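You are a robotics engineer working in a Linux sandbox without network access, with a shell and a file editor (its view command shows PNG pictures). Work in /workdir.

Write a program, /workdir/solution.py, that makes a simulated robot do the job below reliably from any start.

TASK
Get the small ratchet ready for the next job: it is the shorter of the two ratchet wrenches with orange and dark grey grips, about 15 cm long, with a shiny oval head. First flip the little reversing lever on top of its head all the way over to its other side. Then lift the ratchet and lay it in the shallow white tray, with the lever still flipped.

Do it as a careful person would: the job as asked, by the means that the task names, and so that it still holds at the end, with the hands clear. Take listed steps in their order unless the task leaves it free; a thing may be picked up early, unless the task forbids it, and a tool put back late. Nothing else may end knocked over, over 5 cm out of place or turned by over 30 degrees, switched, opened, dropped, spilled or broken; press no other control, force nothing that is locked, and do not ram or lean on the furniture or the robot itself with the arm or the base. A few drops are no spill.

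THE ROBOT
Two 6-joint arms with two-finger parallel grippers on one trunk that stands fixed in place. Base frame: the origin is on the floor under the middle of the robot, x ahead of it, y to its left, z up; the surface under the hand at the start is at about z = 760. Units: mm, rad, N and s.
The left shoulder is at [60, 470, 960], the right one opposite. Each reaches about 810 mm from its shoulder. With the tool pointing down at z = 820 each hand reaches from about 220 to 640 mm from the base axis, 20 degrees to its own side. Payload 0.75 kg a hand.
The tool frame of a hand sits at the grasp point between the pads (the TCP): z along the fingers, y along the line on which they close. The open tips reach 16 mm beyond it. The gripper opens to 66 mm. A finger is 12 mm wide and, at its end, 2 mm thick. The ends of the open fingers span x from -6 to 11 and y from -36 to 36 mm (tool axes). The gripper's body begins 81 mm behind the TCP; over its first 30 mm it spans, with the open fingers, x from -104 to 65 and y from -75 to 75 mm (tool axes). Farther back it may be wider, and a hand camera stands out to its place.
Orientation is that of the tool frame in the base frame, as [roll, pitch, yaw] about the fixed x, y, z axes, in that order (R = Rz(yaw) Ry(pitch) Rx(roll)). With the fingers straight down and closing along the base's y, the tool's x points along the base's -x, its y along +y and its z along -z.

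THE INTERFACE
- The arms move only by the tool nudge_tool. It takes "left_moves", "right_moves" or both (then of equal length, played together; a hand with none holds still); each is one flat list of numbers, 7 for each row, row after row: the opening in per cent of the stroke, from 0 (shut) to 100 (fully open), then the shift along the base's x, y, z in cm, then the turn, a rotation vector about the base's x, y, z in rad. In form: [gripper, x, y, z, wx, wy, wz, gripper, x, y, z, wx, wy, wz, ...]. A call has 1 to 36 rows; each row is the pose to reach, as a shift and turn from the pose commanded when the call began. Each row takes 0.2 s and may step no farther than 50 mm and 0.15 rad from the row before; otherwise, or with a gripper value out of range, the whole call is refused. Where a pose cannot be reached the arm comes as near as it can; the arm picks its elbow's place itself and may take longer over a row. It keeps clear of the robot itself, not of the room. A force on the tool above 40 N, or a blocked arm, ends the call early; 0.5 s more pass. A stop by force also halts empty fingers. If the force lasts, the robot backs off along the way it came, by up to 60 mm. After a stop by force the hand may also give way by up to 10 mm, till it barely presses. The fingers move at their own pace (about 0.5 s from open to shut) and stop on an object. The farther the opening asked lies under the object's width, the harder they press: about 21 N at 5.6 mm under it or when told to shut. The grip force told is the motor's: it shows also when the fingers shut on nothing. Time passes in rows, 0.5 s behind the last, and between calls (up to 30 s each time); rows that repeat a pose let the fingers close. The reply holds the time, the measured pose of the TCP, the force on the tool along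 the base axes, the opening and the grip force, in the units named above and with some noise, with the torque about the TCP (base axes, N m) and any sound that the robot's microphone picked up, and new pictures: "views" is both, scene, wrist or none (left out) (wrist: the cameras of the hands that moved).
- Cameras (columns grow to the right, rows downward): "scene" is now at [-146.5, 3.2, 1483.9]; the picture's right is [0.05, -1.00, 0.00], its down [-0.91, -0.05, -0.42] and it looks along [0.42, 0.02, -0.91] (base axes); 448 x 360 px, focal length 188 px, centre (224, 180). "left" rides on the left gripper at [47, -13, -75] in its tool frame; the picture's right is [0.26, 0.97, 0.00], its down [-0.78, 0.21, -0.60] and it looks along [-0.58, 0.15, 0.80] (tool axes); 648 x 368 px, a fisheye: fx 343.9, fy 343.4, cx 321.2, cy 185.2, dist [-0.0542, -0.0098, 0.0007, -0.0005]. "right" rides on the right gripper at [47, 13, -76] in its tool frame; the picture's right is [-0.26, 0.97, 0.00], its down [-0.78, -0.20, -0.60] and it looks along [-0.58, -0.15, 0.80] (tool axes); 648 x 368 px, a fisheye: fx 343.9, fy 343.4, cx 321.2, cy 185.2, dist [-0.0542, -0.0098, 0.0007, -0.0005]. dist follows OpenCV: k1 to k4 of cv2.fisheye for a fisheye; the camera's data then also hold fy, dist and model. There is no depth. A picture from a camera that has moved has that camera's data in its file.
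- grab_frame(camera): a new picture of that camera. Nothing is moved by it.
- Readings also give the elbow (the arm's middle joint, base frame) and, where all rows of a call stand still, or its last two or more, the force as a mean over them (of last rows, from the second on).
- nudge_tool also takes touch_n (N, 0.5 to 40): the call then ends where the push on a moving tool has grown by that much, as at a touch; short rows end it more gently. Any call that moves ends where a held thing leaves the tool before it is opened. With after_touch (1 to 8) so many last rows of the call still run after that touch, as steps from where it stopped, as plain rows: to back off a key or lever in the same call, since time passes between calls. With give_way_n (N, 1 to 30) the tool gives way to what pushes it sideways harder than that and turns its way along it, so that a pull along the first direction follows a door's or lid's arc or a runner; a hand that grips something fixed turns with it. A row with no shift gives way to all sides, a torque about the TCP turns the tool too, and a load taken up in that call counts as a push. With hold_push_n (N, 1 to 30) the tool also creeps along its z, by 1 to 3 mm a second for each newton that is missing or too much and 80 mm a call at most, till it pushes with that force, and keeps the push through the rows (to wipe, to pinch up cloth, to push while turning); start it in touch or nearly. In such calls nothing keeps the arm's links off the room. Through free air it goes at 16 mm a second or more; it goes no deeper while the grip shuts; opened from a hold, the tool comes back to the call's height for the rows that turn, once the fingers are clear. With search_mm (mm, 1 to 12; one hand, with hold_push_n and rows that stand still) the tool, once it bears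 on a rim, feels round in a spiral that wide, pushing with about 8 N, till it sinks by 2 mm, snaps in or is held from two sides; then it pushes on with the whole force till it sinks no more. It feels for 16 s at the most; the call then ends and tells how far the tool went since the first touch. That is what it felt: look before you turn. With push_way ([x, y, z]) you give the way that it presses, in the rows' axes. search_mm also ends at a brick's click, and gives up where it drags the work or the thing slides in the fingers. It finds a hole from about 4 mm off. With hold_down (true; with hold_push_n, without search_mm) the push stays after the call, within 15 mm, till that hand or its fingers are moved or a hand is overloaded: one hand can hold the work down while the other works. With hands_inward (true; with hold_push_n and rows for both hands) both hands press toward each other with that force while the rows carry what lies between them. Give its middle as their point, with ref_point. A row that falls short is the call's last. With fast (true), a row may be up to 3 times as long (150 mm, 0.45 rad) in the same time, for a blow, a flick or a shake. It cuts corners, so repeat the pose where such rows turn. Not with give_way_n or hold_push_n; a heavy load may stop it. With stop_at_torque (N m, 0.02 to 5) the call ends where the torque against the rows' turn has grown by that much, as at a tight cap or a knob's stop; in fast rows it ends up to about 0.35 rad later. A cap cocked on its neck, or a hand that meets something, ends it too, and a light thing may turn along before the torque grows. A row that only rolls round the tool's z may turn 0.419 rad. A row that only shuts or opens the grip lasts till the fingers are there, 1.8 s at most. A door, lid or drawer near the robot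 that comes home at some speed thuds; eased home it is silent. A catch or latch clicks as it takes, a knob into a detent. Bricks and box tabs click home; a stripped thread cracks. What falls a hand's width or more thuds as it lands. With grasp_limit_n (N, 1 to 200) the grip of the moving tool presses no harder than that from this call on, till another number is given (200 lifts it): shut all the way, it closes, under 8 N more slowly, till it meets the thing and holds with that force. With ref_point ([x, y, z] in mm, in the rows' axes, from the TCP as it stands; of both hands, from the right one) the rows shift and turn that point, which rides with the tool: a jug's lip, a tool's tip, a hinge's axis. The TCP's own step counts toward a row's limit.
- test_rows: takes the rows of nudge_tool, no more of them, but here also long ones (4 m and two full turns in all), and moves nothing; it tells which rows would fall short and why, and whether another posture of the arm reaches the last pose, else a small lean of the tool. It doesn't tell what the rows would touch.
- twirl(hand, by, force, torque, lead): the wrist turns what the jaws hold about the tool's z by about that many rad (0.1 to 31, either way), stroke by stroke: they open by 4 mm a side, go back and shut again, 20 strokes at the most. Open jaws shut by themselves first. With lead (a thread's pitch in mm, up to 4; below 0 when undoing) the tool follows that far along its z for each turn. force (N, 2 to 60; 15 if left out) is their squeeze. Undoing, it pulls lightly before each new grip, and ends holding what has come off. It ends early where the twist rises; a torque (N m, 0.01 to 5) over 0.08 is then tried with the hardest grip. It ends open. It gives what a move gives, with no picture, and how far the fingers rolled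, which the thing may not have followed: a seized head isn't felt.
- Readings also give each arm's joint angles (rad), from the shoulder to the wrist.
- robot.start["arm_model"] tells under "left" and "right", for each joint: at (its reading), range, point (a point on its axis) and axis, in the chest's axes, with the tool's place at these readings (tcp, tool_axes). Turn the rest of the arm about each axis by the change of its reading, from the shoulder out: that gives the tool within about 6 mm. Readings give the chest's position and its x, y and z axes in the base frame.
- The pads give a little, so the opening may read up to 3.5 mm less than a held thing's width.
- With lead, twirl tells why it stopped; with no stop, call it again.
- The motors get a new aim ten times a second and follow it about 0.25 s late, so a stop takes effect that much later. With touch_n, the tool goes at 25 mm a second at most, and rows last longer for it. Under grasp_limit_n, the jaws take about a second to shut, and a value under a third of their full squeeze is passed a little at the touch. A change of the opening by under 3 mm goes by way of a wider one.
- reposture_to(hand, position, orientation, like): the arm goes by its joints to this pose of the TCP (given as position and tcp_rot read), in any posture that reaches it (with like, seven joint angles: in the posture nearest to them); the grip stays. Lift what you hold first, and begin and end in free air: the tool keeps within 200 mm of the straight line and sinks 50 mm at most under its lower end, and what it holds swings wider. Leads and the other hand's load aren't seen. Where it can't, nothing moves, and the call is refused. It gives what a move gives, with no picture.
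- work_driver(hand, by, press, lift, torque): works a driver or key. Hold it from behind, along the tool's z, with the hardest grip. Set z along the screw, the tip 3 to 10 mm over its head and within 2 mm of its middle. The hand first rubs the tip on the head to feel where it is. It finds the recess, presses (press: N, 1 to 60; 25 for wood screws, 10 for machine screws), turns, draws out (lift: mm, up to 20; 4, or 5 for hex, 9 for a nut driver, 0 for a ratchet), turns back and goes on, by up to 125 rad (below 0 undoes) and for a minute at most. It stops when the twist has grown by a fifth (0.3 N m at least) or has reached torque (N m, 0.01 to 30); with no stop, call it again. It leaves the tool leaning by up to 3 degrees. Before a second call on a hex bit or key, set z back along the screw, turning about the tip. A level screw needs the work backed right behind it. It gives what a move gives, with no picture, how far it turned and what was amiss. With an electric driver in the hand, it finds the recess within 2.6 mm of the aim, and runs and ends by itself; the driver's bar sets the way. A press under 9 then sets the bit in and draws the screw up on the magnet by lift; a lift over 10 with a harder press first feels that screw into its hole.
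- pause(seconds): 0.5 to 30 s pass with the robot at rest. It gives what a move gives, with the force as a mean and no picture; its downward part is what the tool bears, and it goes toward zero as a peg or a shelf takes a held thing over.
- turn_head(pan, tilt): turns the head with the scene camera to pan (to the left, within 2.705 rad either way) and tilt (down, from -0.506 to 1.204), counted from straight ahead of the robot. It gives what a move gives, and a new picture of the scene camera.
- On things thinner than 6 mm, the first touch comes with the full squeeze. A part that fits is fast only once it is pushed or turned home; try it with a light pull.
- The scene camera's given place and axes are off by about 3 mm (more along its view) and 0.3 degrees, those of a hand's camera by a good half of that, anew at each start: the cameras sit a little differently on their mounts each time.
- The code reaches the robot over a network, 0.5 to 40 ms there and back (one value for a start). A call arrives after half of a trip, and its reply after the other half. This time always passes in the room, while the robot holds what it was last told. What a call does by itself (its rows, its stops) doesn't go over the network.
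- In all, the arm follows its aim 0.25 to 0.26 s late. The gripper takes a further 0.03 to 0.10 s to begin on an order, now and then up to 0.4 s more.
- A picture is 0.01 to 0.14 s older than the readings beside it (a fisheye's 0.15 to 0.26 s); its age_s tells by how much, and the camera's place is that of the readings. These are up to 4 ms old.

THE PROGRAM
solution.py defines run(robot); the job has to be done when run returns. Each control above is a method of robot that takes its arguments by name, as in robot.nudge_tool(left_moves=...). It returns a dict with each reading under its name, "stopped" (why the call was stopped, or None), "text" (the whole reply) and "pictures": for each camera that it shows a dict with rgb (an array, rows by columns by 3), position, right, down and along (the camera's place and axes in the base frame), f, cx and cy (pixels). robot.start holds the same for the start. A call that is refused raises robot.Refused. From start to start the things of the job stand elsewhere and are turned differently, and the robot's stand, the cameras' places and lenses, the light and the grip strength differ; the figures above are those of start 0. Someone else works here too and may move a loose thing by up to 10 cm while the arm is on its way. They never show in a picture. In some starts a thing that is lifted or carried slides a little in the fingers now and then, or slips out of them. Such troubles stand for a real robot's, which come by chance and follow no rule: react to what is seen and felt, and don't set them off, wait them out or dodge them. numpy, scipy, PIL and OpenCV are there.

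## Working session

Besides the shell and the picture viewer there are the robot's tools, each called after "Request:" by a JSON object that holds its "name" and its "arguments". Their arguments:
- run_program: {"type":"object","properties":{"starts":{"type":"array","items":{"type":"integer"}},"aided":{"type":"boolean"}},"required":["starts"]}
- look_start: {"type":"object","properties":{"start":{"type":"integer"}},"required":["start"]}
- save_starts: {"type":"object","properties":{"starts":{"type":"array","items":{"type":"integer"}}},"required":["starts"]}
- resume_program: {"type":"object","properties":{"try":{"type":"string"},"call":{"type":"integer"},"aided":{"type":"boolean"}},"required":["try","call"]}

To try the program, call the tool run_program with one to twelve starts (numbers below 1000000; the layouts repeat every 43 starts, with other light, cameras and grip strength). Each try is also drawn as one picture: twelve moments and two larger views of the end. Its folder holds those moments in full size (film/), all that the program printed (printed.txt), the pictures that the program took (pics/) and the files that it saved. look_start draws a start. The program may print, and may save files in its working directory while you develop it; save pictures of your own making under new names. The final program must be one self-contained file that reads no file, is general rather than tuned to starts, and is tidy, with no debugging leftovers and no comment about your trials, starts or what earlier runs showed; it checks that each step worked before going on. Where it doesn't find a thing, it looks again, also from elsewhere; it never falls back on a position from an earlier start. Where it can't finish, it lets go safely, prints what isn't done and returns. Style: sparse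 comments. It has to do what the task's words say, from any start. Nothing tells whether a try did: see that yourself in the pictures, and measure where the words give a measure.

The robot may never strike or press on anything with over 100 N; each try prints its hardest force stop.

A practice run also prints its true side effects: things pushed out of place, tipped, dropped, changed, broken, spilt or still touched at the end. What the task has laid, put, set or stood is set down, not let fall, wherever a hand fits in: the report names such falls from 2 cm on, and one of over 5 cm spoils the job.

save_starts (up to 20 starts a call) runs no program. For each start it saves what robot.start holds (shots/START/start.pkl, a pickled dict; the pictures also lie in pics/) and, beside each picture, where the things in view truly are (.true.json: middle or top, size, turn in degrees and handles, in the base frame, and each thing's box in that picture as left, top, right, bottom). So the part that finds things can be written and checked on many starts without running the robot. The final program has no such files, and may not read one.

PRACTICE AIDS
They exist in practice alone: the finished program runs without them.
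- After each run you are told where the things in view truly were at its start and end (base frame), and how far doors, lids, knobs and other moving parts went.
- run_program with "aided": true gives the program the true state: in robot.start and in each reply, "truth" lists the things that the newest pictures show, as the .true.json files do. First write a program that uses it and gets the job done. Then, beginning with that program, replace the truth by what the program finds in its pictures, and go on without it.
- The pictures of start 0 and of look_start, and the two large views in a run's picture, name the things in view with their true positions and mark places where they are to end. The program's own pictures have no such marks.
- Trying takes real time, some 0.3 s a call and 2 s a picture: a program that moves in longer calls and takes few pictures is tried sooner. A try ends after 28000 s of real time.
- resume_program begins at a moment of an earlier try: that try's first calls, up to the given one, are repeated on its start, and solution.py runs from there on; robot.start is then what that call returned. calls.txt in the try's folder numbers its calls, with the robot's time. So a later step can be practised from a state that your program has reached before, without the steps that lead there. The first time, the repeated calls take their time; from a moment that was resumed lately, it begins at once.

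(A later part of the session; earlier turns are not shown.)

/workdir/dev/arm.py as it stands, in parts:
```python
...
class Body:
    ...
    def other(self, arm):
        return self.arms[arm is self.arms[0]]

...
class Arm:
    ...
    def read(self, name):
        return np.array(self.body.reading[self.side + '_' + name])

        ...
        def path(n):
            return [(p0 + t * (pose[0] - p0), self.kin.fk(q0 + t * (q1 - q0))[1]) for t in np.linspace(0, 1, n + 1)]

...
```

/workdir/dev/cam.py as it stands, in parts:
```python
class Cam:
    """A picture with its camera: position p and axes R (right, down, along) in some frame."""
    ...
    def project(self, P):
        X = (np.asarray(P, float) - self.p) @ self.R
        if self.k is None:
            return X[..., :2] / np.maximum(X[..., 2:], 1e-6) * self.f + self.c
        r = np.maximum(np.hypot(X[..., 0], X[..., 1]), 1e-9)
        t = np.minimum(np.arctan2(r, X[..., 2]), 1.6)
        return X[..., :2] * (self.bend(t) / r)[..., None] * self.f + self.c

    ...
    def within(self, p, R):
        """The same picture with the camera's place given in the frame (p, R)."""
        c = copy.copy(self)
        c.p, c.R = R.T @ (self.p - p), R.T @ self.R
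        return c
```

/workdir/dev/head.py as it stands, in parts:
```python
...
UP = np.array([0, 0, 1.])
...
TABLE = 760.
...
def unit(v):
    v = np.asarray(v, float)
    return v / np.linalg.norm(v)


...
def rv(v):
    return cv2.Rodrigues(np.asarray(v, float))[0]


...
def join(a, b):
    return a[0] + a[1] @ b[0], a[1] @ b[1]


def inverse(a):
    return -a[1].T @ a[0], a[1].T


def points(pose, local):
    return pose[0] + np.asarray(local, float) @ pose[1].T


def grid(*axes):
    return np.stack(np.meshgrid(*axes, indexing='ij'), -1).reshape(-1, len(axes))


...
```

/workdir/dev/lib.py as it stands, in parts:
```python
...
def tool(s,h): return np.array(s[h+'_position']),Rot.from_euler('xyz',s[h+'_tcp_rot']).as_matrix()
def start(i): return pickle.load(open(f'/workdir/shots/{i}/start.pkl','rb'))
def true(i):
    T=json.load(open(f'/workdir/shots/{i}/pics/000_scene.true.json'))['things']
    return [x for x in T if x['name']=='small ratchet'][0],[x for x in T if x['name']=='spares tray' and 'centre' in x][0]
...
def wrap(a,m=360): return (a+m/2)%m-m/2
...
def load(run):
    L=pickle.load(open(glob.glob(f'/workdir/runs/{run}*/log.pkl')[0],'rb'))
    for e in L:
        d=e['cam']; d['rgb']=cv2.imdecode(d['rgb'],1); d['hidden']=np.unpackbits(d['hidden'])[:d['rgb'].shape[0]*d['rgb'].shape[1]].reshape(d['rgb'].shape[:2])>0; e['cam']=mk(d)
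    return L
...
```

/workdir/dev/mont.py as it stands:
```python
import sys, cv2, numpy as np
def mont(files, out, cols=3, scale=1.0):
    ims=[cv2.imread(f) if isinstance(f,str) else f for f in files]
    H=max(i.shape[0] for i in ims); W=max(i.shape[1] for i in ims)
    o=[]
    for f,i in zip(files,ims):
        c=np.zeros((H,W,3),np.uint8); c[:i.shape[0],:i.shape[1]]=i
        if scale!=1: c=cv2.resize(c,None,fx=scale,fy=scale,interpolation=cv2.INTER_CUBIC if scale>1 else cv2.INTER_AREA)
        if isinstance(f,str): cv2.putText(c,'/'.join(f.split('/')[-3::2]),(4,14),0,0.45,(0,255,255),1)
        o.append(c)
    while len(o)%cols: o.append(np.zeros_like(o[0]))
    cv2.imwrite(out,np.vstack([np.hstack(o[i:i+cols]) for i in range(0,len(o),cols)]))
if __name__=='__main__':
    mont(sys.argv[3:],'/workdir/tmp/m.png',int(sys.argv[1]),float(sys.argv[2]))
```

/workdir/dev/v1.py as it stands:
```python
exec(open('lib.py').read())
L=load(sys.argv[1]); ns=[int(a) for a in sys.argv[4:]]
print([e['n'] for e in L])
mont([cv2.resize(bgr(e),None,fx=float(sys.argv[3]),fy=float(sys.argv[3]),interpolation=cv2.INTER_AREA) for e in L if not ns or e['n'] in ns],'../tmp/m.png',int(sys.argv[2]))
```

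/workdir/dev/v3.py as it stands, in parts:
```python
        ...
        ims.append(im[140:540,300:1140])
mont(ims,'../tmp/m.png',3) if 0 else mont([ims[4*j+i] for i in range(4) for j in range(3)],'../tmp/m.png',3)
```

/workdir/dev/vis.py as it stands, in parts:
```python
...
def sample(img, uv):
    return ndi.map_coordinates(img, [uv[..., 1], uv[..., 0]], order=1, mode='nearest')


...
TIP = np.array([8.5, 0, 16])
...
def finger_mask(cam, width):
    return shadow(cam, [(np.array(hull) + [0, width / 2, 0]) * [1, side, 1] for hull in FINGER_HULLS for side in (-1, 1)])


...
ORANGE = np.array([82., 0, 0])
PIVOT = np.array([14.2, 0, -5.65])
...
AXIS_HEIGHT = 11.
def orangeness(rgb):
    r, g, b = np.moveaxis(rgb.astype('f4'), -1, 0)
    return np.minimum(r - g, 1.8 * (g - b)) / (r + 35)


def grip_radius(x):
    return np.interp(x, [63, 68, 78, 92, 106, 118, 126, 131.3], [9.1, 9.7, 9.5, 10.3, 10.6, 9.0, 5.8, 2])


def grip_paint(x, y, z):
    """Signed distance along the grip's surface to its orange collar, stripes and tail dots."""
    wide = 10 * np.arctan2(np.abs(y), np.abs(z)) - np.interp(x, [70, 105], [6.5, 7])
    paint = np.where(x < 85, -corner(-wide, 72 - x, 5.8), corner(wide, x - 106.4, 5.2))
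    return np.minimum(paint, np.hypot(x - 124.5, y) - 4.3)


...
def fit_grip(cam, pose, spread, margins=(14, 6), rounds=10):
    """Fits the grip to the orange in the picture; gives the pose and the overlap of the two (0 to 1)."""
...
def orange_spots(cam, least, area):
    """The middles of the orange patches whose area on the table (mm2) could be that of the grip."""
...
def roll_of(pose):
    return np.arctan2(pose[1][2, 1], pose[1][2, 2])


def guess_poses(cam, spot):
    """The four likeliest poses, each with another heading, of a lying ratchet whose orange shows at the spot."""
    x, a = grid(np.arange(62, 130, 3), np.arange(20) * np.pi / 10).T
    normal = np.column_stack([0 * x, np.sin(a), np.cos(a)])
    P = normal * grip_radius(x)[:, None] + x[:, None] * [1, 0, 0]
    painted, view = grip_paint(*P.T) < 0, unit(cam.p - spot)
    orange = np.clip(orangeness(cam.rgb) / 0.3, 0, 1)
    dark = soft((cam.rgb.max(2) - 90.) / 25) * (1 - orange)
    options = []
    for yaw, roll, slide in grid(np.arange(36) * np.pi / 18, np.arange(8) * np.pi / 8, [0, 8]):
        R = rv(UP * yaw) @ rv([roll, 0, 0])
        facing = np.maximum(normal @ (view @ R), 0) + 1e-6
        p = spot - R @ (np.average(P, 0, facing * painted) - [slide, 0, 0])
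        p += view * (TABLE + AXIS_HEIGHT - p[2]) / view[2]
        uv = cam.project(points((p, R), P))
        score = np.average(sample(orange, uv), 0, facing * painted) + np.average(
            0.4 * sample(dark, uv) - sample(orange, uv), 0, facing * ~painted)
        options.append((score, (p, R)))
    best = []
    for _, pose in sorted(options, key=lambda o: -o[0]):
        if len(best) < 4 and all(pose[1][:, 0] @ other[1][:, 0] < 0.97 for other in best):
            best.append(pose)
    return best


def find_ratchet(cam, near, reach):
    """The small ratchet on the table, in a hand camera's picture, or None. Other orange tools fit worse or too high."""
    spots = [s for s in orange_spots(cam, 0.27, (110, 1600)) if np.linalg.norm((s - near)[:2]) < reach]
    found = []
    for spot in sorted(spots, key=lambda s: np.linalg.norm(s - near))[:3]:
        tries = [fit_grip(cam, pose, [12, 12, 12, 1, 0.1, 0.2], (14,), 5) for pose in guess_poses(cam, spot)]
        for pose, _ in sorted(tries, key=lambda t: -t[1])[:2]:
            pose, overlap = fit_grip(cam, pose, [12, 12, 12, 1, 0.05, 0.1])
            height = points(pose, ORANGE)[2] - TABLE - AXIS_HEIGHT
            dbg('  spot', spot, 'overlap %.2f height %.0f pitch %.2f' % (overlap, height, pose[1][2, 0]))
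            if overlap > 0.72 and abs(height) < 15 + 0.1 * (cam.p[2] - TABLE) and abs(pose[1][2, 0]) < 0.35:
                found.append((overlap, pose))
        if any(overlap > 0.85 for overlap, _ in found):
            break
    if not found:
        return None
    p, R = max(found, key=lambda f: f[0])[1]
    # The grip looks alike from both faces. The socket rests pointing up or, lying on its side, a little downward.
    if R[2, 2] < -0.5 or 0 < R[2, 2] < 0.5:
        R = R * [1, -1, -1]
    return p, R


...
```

View /workdir/tmp/m.png

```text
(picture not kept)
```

```bash
cd /workdir; grep -E "^\[(3[3-9]|4[0-9]|5[0-9])\]" runs/020_start12/printed.txt | cut -c1-170; cd dev; python3 - <<'E'
exec(open('lib.py').read())
R=pickle.load(open('/workdir/runs/020_start35/replies.pkl','rb'))
s=R[0]; print(s['arm_model']['right']['range'])
for n in (41,47,49,54,57,66,70,75,89,94,96,120,122,135,137,140,144,145,146,152,157,158,168,171):
    r=R[n]
    if 'right_position' in r: print(n,r['name'],np.array(r['right_joint angles']),np.array(r['right_position']))
L=load('020_start35')
for e in L:
    if e['n'] in (15,21,13,174,176):
        cam=e['cam']; sp=[s for s in orange_spots(cam,.27,(110,1600)) if np.linalg.norm(s[:2]-[310,100])<60]
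        for s in sp:
            print(e['n'],s)
            for p in guess_poses(cam,s):
                q,o=fit_grip(cam,p,[12,12,12,1,.1,.2],(14,),5)
                print('    yaw %.0f roll %.0f -> yaw %.0f roll %.0f %.2f'%(np.degrees(np.arctan2(p[1][1,0],p[1][0,0])),np.degrees(roll_of(p)),np.degrees(np.arctan2(q[1][1,0],q[1][0,0])),np.degrees(roll_of(q)),o))
E
```

```text
[34] plate 0.98 side -1.16 corner [-42.7 -18.2  62.9] tilt [20.5  7.3] w 36.1 lever -25.0 at [381.5   8.8 916.2]
[37] plate 0.98 side -1.82 corner [-27.3 -20.4  39.7] tilt [18.8 -0. ] w 36.1 lever -25.0 at [380.8  11.5 911.9]
[40] plate 0.98 side -2.69 corner [ -5.6 -13.5  19.9] tilt [19.1  0.2] w 36.1 lever -25.0 at [379.9  13.  909.7]
[40] === height -0.3 side -1
[42] plate 0.96 side -3.11 corner [ 5.2 -9.8 12.4] tilt [18.2  0.4] w 36.1 lever -25.0 at [379.3  13.5 908.2]
[47] plate 0.94 side -3.59 corner [  5.5 -10.8   6. ] tilt [17.3  0.7] w 36.1 lever -25.0 at [379.   14.1 907.7]
[52] plate 0.95 side -2.34 corner [  4.6 -11.8  -0.5] tilt [16.2  0.7] w 36.1 lever -25.0 at [378.5  14.2 906.8]
[56] plate 0.94 side 0.65 corner [ 5.4 -1.   4.9] tilt [16.5 18. ] w 2.2 lever 4.2 at [378.4  10.4 902.8]
[59] plate 0.96 side 0.89 corner [ -2.  -28.3  16.9] tilt [19. 11.] w 36.1 lever 4.2 at [380.4  10.9 902.4]
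[59] pushed False out 0.5 over 4.9 evidence 0.89
[59] === height -1.0 side 1
[[-3.05433, 3.05433], [-1.81514, 1.22173], [0.0, 0.0], [0.03491, 3.10669], [-3.05433, 3.05433], [-1.8326, 2.19911], [-3.05433, 3.05433]]
41 nudge_tool [ 0.59  0.29  0.    2.36  1.99  1.13 -1.17] [ 293.5 -116.1  925.3]
47 nudge_tool [ 0.92  0.21  0.    2.25  2.44  0.59 -1.28] [295.2 -44.2 934.4]
49 nudge_tool [ 0.92  0.26  0.    2.21  2.47  0.58 -1.3 ] [304.9 -37.7 921.5]
54 nudge_tool [ 0.97  0.26  0.    2.21  2.66  0.52 -1.44] [302.5 -31.  920.4]
57 nudge_tool [ 1.05  0.26  0.    2.2   3.01  0.47 -1.7 ] [300.8 -25.6 919.5]
66 nudge_tool [ 0.9   0.26  0.    2.2   2.41  0.64 -1.27] [304.5 -32.1 938. ]
70 nudge_tool [ 0.96  0.25  0.    2.19  2.59  0.58 -1.4 ] [303.8 -25.7 936.4]
75 nudge_tool [ 1.07  0.25  0.    2.19  3.06  0.51 -1.79] [300.2 -18.3 935. ]
89 nudge_tool [ 0.97  0.23  0.    2.17  2.52  0.41 -1.34] [302.9 -30.9 928.1]
94 nudge_tool [ 1.06  0.23  0.    2.17  3.05  0.34 -1.78] [300.5 -26.2 925.3]
96 nudge_tool [ 1.06  0.23  0.    2.17  3.06  0.34 -1.79] [302.  -27.  924.8]
120 nudge_tool [ 1.03  0.2   0.    2.15  2.81  0.34 -1.59] [301.8 -23.4 943.5]
122 nudge_tool [ 1.09  0.19  0.    2.16  3.08  0.27 -1.83] [289.7 -22.  935.5]
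135 nudge_tool [ 1.08  0.15  0.    2.17  3.03  0.04 -1.86] [281.7 -50.6 911.4]
137 nudge_tool [ 1.09  0.15  0.    2.18  2.86  0.03 -1.63] [273.7 -52.4 907. ]
140 nudge_tool [ 0.92  0.1   0.    2.18  2.72 -0.42 -1.61] [ 335.5 -167.2  884.6]
144 nudge_tool [ 0.12 -0.3   0.    2.28 -2.24 -1.1   2.52] [ 323.3 -298.7 1006.2]
145 nudge_tool [ 0.26 -0.28  0.    2.07 -2.72 -1.24  3.06] [ 325.2 -320.3 1017.2]
146 nudge_tool [ 0.26 -0.28  0.    2.06 -2.72 -1.24  3.06] [ 325.9 -320.3 1018.3]
152 nudge_tool [ 0.92 -0.37  0.    2.41  3.05 -0.39 -1.7 ] [ 275.3 -201.1  974.4]
157 nudge_tool [ 0.93 -0.39  0.    2.57  1.7  -0.07 -0.37] [ 279.2 -196.3  973.5]
158 nudge_tool [ 0.93 -0.39  0.    2.57  1.7  -0.07 -0.36] [ 279.1 -196.8  973.2]
168 nudge_tool [ 0.93 -0.39  0.    2.57  1.59 -0.05 -0.27] [ 278.5 -195.5  974.7]
171 nudge_tool [ 0.45 -0.18  0.    1.91  0.01  1.42  0.44] [ 328.4 -338.8 1018.7]
13 [306.2   96.83 777.  ]
    yaw 180 roll 45 -> yaw 172 roll -8 0.87
    yaw 150 roll 135 -> yaw 157 roll 139 0.48
    yaw 30 roll 23 -> yaw 26 roll 27 0.44
    yaw 50 roll 45 -> yaw 44 roll 45 0.35
15 [305.31 101.6  777.  ]
    yaw -170 roll 45 -> yaw -173 roll 43 0.46
    yaw -30 roll 158 -> yaw -24 roll 165 0.60
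    yaw 20 roll 45 -> yaw 15 roll 40 0.57
    yaw 150 roll 112 -> yaw 153 roll 120 0.52
21 [305.17 102.48 777.  ]
    yaw -30 roll 158 -> yaw -24 roll 161 0.57
    yaw 20 roll 45 -> yaw 16 roll 37 0.56
    yaw -170 roll 45 -> yaw -175 roll 45 0.50
    yaw 150 roll 112 -> yaw 153 roll 119 0.53
174 [332.03  91.37 777.  ]
    yaw 0 roll 90 -> yaw -1 roll 89 0.74
    yaw 30 roll 45 -> yaw 27 roll 46 0.38
    yaw -60 roll 90 -> yaw -58 roll 82 0.35
    yaw 50 roll 45 -> yaw 47 roll 56 0.34
176 [339.51  95.98 777.  ]
    yaw 0 roll 90 -> yaw -4 roll 79 0.71
    yaw 30 roll 68 -> yaw 32 roll 89 0.30
    yaw -40 roll 68 -> yaw -38 roll 52 0.35
    yaw -20 roll 90 -> yaw -22 roll 65 0.35
```

```bash
cd /workdir/dev; cp vis.py vis_old.py
python3 - <<'E'
s=open('vis.py').read()
old=s[s.index('def guess_poses'):s.index('def find_ratchet')]
new='''def guess_poses(cam, spot):
    """The likeliest poses, each with another heading, of a lying ratchet whose orange shows at the spot."""
    mm, view = 1.5, unit(cam.p - spot)
    s = np.arange(-50, 51) * mm
    orange = sample(orangeness(cam.rgb), cam.project(spot + grid(s, s, [0]))).reshape(len(s), -1)
    orange = np.clip((orange / max(np.percentile(orange[35:66, 35:66], 95), 0.33) - 0.25) / 0.45, 0, 1).astype('f4')
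    x, a = grid(np.arange(61, 130.), np.arange(60) * np.pi / 30).T
    normal = np.column_stack([0 * x, np.sin(a), np.cos(a)])
    P = normal * grip_radius(x)[:, None] + x[:, None] * [1, 0, 0]
    normal, P = (v[grip_paint(*P.T) < -0.4] for v in (normal, P))
    options = []
    for yaw, roll in grid(np.arange(48) * np.pi / 24, np.arange(7) * np.pi / 7):
        R = rv(UP * yaw) @ rv([roll, 0, 0])
        p = spot - R @ ORANGE + view * (TABLE + AXIS_HEIGHT - spot[2]) / view[2]
        rays = points((p, R), P[normal @ (view @ R) > 0.1]) - cam.p
        flat = (cam.p - spot)[:2] + rays[:, :2] * (spot[2] - cam.p[2]) / rays[:, 2:]
        drawn = np.zeros((77, 77), 'f4')
        drawn[tuple(np.clip(np.round(flat / mm).astype(int) + 38, 0, 76).T)] = 1
        gain = cv2.matchTemplate(orange, drawn, cv2.TM_CCORR) - 0.45 * drawn.sum()
        i, j = np.unravel_index(gain.argmax(), gain.shape)
        options.append((gain[i, j], (p + [(i - 12) * mm, (j - 12) * mm, 0], R)))
    best = []
    for _, pose in sorted(options, key=lambda o: -o[0]):
        if len(best) < 3 and all(pose[1][:, 0] @ other[1][:, 0] < 0.8 for other in best):
            best.append(pose)
    return best


'''
s=s.replace(old,new)
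open('vis.py','w').write(s)
E
cat > t8.py <<'E'
exec(open('lib.py').read())
import os
S=[]
for i in range(46):
    s=start(i); r,t=true(i)
    for h in ('left','right'):
        c=Cam(s['pictures'][h]); tp=tool(s,h); c.hidden=finger_mask(c.within(*tp),66)
        S.append((f's{i}{h[0]}',c,r))
for run in sorted(os.listdir('/workdir/runs')):
    if not os.path.exists(f'/workdir/runs/{run}/log.pkl') or run<'016': continue
    for e in load(run):
        r=[x for x in e['truth'] if x['name']=='small ratchet']
        if e['kind']=='look' and e['held'] is None and r and r[0]['centre'][2]<780 and e['opening']>60: S.append((f"{run}/{e['n']}",e['cam'],r[0]))
t0=time.time(); n=0
for name,c,r in S:
    a=np.radians(r['yaw']); d=np.array([np.cos(a),np.sin(a),0]); o=np.array(r['centre'])+23*d
    uv=np.round(c.project(np.array(r['centre'])+np.outer([0,25,50,68],d))).astype(int)
    if (uv<5).any() or (uv>[640,360]).any() or c.hidden[uv[:,1],uv[:,0]].any(): continue
    f=find_ratchet(c,o,130); n+=1
    if not f: print(name,'NONE dist %.0f'%np.linalg.norm(c.p-o)); continue
    ye=wrap(np.degrees(np.arctan2(f[1][1,0],f[1][0,0]))-r['yaw']); ov=fit_grip(c,f,[1,1,1,.01,.01,.01],(6,),1)[1]
    print(name,'dist %.0f yawerr %.0f roll %.0f tilt %s ov %.2f'%(np.linalg.norm(c.p-o),ye,np.degrees(roll_of(f)),r['tilt'],ov),'<<<<' if abs(ye)>10 or abs(abs(np.degrees(roll_of(f)))-r['tilt'])>15 else '')
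print((time.time()-t0)/n)
E
python3 t8.py
```

```text
s5l dist 338 yawerr 0 roll -24 tilt 28 ov 0.88 
s10l dist 330 yawerr 3 roll -20 tilt 28 ov 0.92 
s12l dist 334 yawerr 3 roll -22 tilt 28 ov 0.94 
s16r dist 376 yawerr 91 roll 101 tilt 28 ov 0.74 <<<<
s17l dist 318 yawerr -5 roll -22 tilt 28 ov 0.89 
s17r dist 444 yawerr 4 roll -7 tilt 28 ov 0.80 <<<<
s18l dist 303 yawerr -5 roll -17 tilt 28 ov 0.92 
s19r dist 384 yawerr 3 roll -25 tilt 28 ov 0.88 
s20r dist 403 yawerr 3 roll -14 tilt 28 ov 0.85 
s21l dist 382 yawerr 1 roll -13 tilt 28 ov 0.83 <<<<
s21r NONE dist 416
s24r dist 400 yawerr 2 roll -25 tilt 28 ov 0.86 
s25l dist 303 yawerr -1 roll -19 tilt 28 ov 0.96 
s26l dist 364 yawerr -1 roll -19 tilt 28 ov 0.89 
s28l dist 397 yawerr 6 roll -22 tilt 28 ov 0.90 
s28r dist 451 yawerr -0 roll -35 tilt 28 ov 0.80 
s31l NONE dist 412
s33l dist 327 yawerr -1 roll -25 tilt 28 ov 0.93 
s33r dist 422 yawerr 4 roll -13 tilt 28 ov 0.91 
s37l dist 372 yawerr -0 roll -24 tilt 28 ov 0.89 
s38r dist 423 yawerr 3 roll -30 tilt 28 ov 0.88 
s40l dist 335 yawerr 3 roll -22 tilt 28 ov 0.91 
s44l dist 383 yawerr 0 roll -22 tilt 28 ov 0.89 
016_start1/5 dist 297 yawerr 1 roll -19 tilt 28 ov 0.90 
016_start1/7 dist 174 yawerr 0 roll -25 tilt 28 ov 0.93 
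016_start1/27 dist 294 yawerr 3 roll -17 tilt 28 ov 0.90 
016_start1/29 dist 165 yawerr 1 roll -26 tilt 28 ov 0.93 
016_start1/102 dist 235 yawerr -1 roll -107 tilt 101 ov 0.87 
017_start1/5 dist 297 yawerr 1 roll -19 tilt 28 ov 0.90 
017_start1/7 dist 174 yawerr 0 roll -25 tilt 28 ov 0.93 
017_start1/27 dist 294 yawerr 3 roll -17 tilt 28 ov 0.90 
017_start1/29 dist 165 yawerr 1 roll -26 tilt 28 ov 0.93 
017_start1/106 dist 234 yawerr 2 roll -36 tilt 37 ov 0.94 
018_start1/5 dist 297 yawerr 1 roll -19 tilt 28 ov 0.90 
018_start1/7 dist 174 yawerr 0 roll -25 tilt 28 ov 0.93 
018_start1/27 dist 294 yawerr 3 roll -17 tilt 28 ov 0.90 
018_start1/29 dist 165 yawerr 1 roll -26 tilt 28 ov 0.93 
019_start0/5 dist 295 yawerr 2 roll -22 tilt 28 ov 0.92 
019_start0/7 dist 158 yawerr 3 roll -27 tilt 28 ov 0.91 
019_start0/87 dist 248 yawerr 5 roll -33 tilt 37 ov 0.89 
019_start11/5 dist 297 yawerr 0 roll -22 tilt 28 ov 0.91 
019_start11/7 dist 164 yawerr 1 roll -27 tilt 28 ov 0.92 
019_start11/92 dist 254 yawerr 1 roll -29 tilt 37 ov 0.94 
019_start2/5 dist 300 yawerr 3 roll -26 tilt 28 ov 0.93 
019_start2/7 dist 163 yawerr 4 roll -28 tilt 28 ov 0.92 
019_start2/89 dist 248 yawerr 3 roll -36 tilt 37 ov 0.95 
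020_start12/13 dist 300 yawerr 3 roll -26 tilt 28 ov 0.93 
020_start12/15 dist 173 yawerr 2 roll -30 tilt 28 ov 0.92 
020_start35/13 dist 302 yawerr 0 roll -15 tilt 28 ov 0.89 
020_start35/15 dist 167 yawerr -1 roll -23 tilt 28 ov 0.93 
020_start35/18 dist 145 yawerr -1 roll -25 tilt 28 ov 0.92 
020_start35/21 dist 151 yawerr -0 roll -24 tilt 28 ov 0.92 
020_start35/24 dist 157 yawerr -1 roll -24 tilt 28 ov 0.91 
020_start35/174 dist 306 yawerr -1 roll -92 tilt 101 ov 0.80 
020_start35/176 dist 163 yawerr -1 roll -102 tilt 101 ov 0.77 
0.7227316119454124
```

```bash
cd /workdir/dev; cat > t9.py <<'E'
exec(open('lib.py').read())
import os
S=[]
for run in sorted(os.listdir('/workdir/runs')):
    if not os.path.exists(f'/workdir/runs/{run}/log.pkl') or run<'016' or run[:3] in('017','018'): continue
    for e in load(run):
        if e.get('tag','').startswith('plate') and e['now'] is not None and float(e['tag'][6:10])>.8:
            t=join(inverse(e['pose']),e['tool']); h=-(points(t,TIP)-PIVOT)[2]
            S.append(dict(name=f"{run[1:3]}.{run[9:]}/{e['n']}",cam=e['cam'],pose=e['pose'],now=e['now'],h=h,w=e['width']))
pickle.dump([dict(s,cam=s['cam'].__dict__) for s in S],open('../tmp/lever.pkl','wb')); print(len(S))
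ims=[]
for s in [s for s in S if s['w']>30 and s['now']>-24][:48]:
    x,y=np.meshgrid(np.arange(-4,12,.06),np.arange(-7,7,.06),indexing='ij')
    uv=s['cam'].project(points(s['pose'],PIVOT+np.stack([x,y,x*0-2.5],-1))).astype('f4')
    im=cv2.remap(s['cam'].rgb[:,:,::-1],uv,None,cv2.INTER_CUBIC); im=np.ascontiguousarray(np.clip((im/np.percentile(im,98))**.7*255,0,255).astype('u1'))
    a=np.radians(s['now'])
    for r in (0,2,4,6,8): cv2.circle(im,(int((r*np.sin(a)+7)/.06),int((r*np.cos(a)+4)/.06)),2,(0,0,255),-1)
    cv2.putText(im,'%s h%d %s'%(s['name'],s['h'],s['now']),(2,14),0,.5,(0,255,255),1); ims.append(im)
mont(ims,'../tmp/m.png',10)
E
python3 t9.py
```

```text
145
```

View /workdir/tmp/m.png

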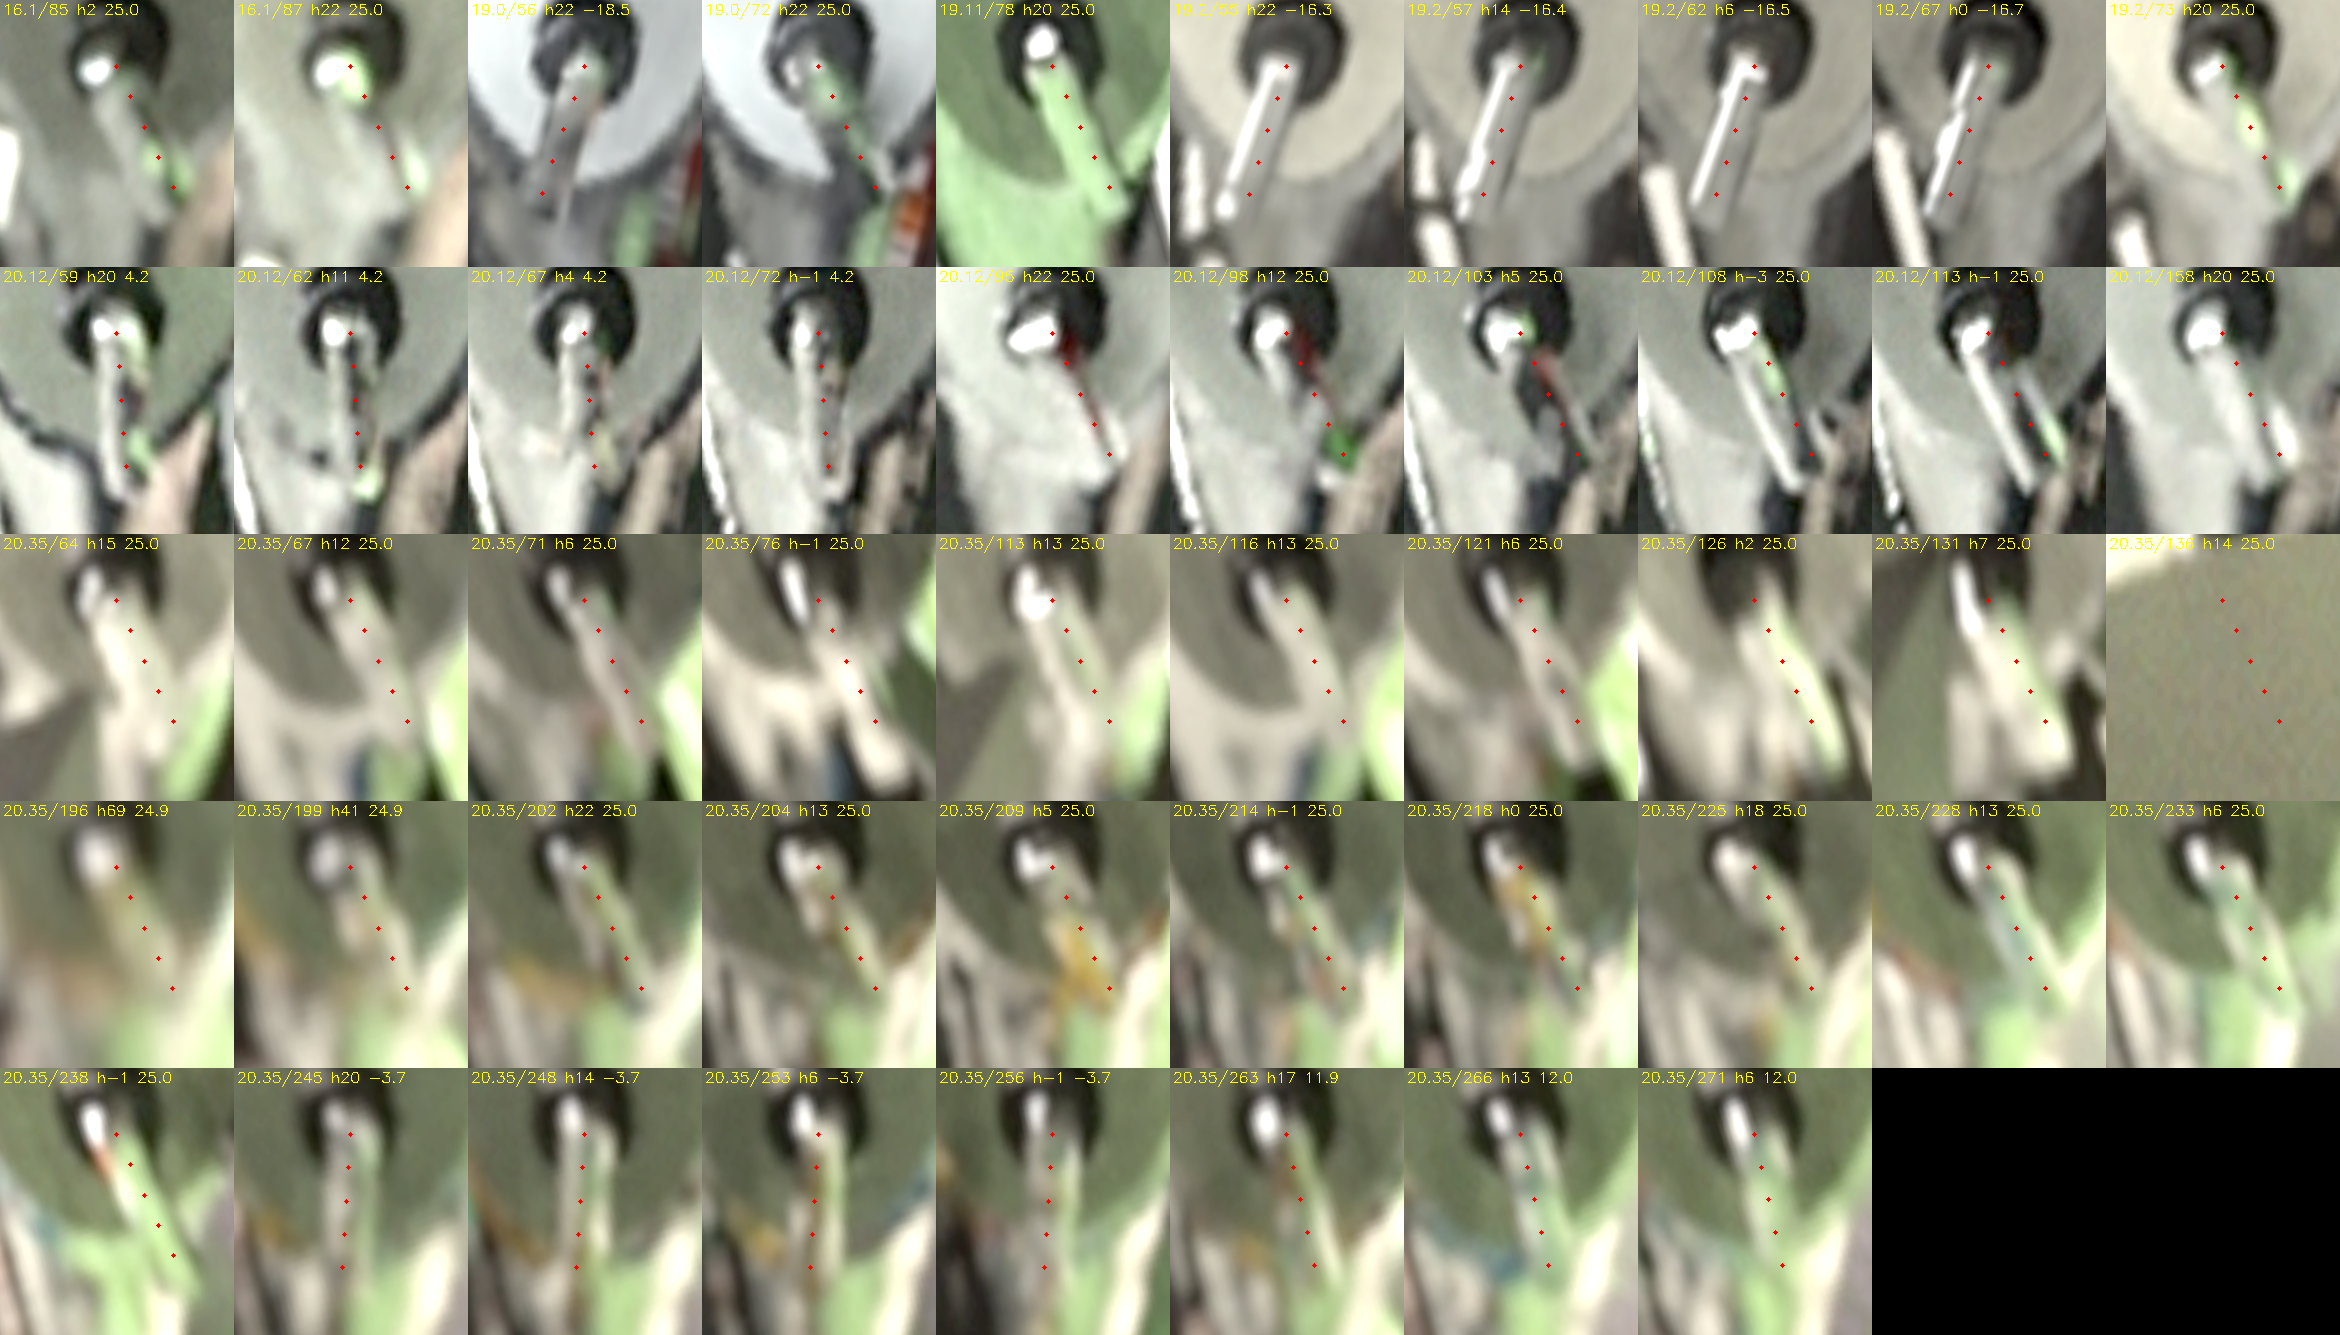

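```bash
cd /workdir; sed -n '/^\[225\] ===/,/^\[283\] ===/p' runs/020_start35/printed.txt | sed 's/plate//; s/corner//' | cut -c1-150; cd dev; python3 v1.py 020_start35 3 1 238 242 256 260 315 319
```

```text
[225] === height -1.0 side 1
[228]  0.91 side 1.16  [  3.4 -25.   13. ] tilt [18.4  0. ] w 36.0 lever 25.0 at [309.9 -16.8 918.3]
[233]  0.93 side 0.35  [  4.  -26.4   6.1] tilt [19.8 -0.2] w 36.0 lever 25.0 at [310.3 -16.9 918.4]
[238]  0.91 side 1.14  [  4.5 -25.6  -1.4] tilt [21.2  0.1] w 36.0 lever 25.0 at [310.4 -16.3 918.2]
[242]  0.86 side 0.95  [ 3.6 -2.6  1.3] tilt [18.1 -5.2] w 4.7 lever -3.7 at [313.1 -11.5 924.9]
[245]  0.92 side -0.27  [ -3.  -19.1  20.4] tilt [17.7 -0.7] w 35.6 lever -3.7 at [313.2 -12.1 924.5]
[245] pushed False out 1.7 over 1.1 evidence 0.27
[245] === height -1.7 side -1
[248]  0.92 side -0.10  [  3.  -13.7  15. ] tilt [18.6 -0.6] w 35.6 lever -3.7 at [313.3 -11.7 924.2]
[253]  0.88 side 0.39  [ 5.8 -9.5  6.1] tilt [20.4  0.8] w 35.6 lever -3.7 at [313.  -11.5 924.1]
[256]  0.91 side -0.18  [  5.6 -10.3  -1.9] tilt [21.7  0.4] w 35.6 lever -3.7 at [313.1 -11.5 924.2]
[260]  0.91 side 2.24  [ 6.5 -0.4 -1.3] tilt [22.4  4.6] w 4.4 lever 11.9 at [310.  -14.5 918.9]
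[263]  0.93 side 1.54  [ 0.1 -4.9 17.3] tilt [19.5  2.4] w 36.3 lever 11.9 at [310.  -15.  918.9]
[263] pushed False out 0.7 over -1.4 evidence 1.54
[263] === height -2.4 side 1
[266]  0.92 side 0.22  [  4.5 -26.6  14. ] tilt [18.1 -0.6] w 36.3 lever 12.0 at [310.8 -14.6 918.9]
[271]  0.90 side -0.68  [  4.3 -25.3   6.1] tilt [19.1  0.4] w 36.3 lever 12.0 at [310.9 -14.2 918.9]
[276]  0.91 side 1.04  [  4.5 -26.1  -2.9] tilt [20.7 -0.6] w 36.3 lever 12.0 at [311.1 -14.5 919.4]
[280]  0.87 side -0.82  [ 4.  -3.4 -0.2] tilt [17.  -4.5] w 4.8 lever -12.5 at [314.3  -8.9 925.6]
[283]  0.90 side -0.32  [  4.8 -12.6  17.5] tilt [18.6  0.8] w 35.7 lever -12.5 at [314.3  -9.6 925.6]
[283] pushed False out 1.3 over -0.3 evidence 0.32
[283] === height -3.1 side -1
[4, 6, 8, 10, 11, 13, 15, 18, 21, 24, 27, 34, 39, 42, 45, 48, 50, 55, 58, 61, 64, 67, 71, 76, 79, 82, 85, 90, 95, 100, 105, 107, 110, 113, 116, 121, 126, 131, 136, 141, 147, 150, 155, 159, 169, 172, 174, 176, 179, 188, 192, 196, 199, 202, 204, 209, 214, 218, 222, 225, 228, 233, 238, 242, 245, 248, 253, 256, 260, 263, 266, 271, 276, 280, 283, 286, 291, 296, 300, 303, 306, 311, 315, 319, 322]
```

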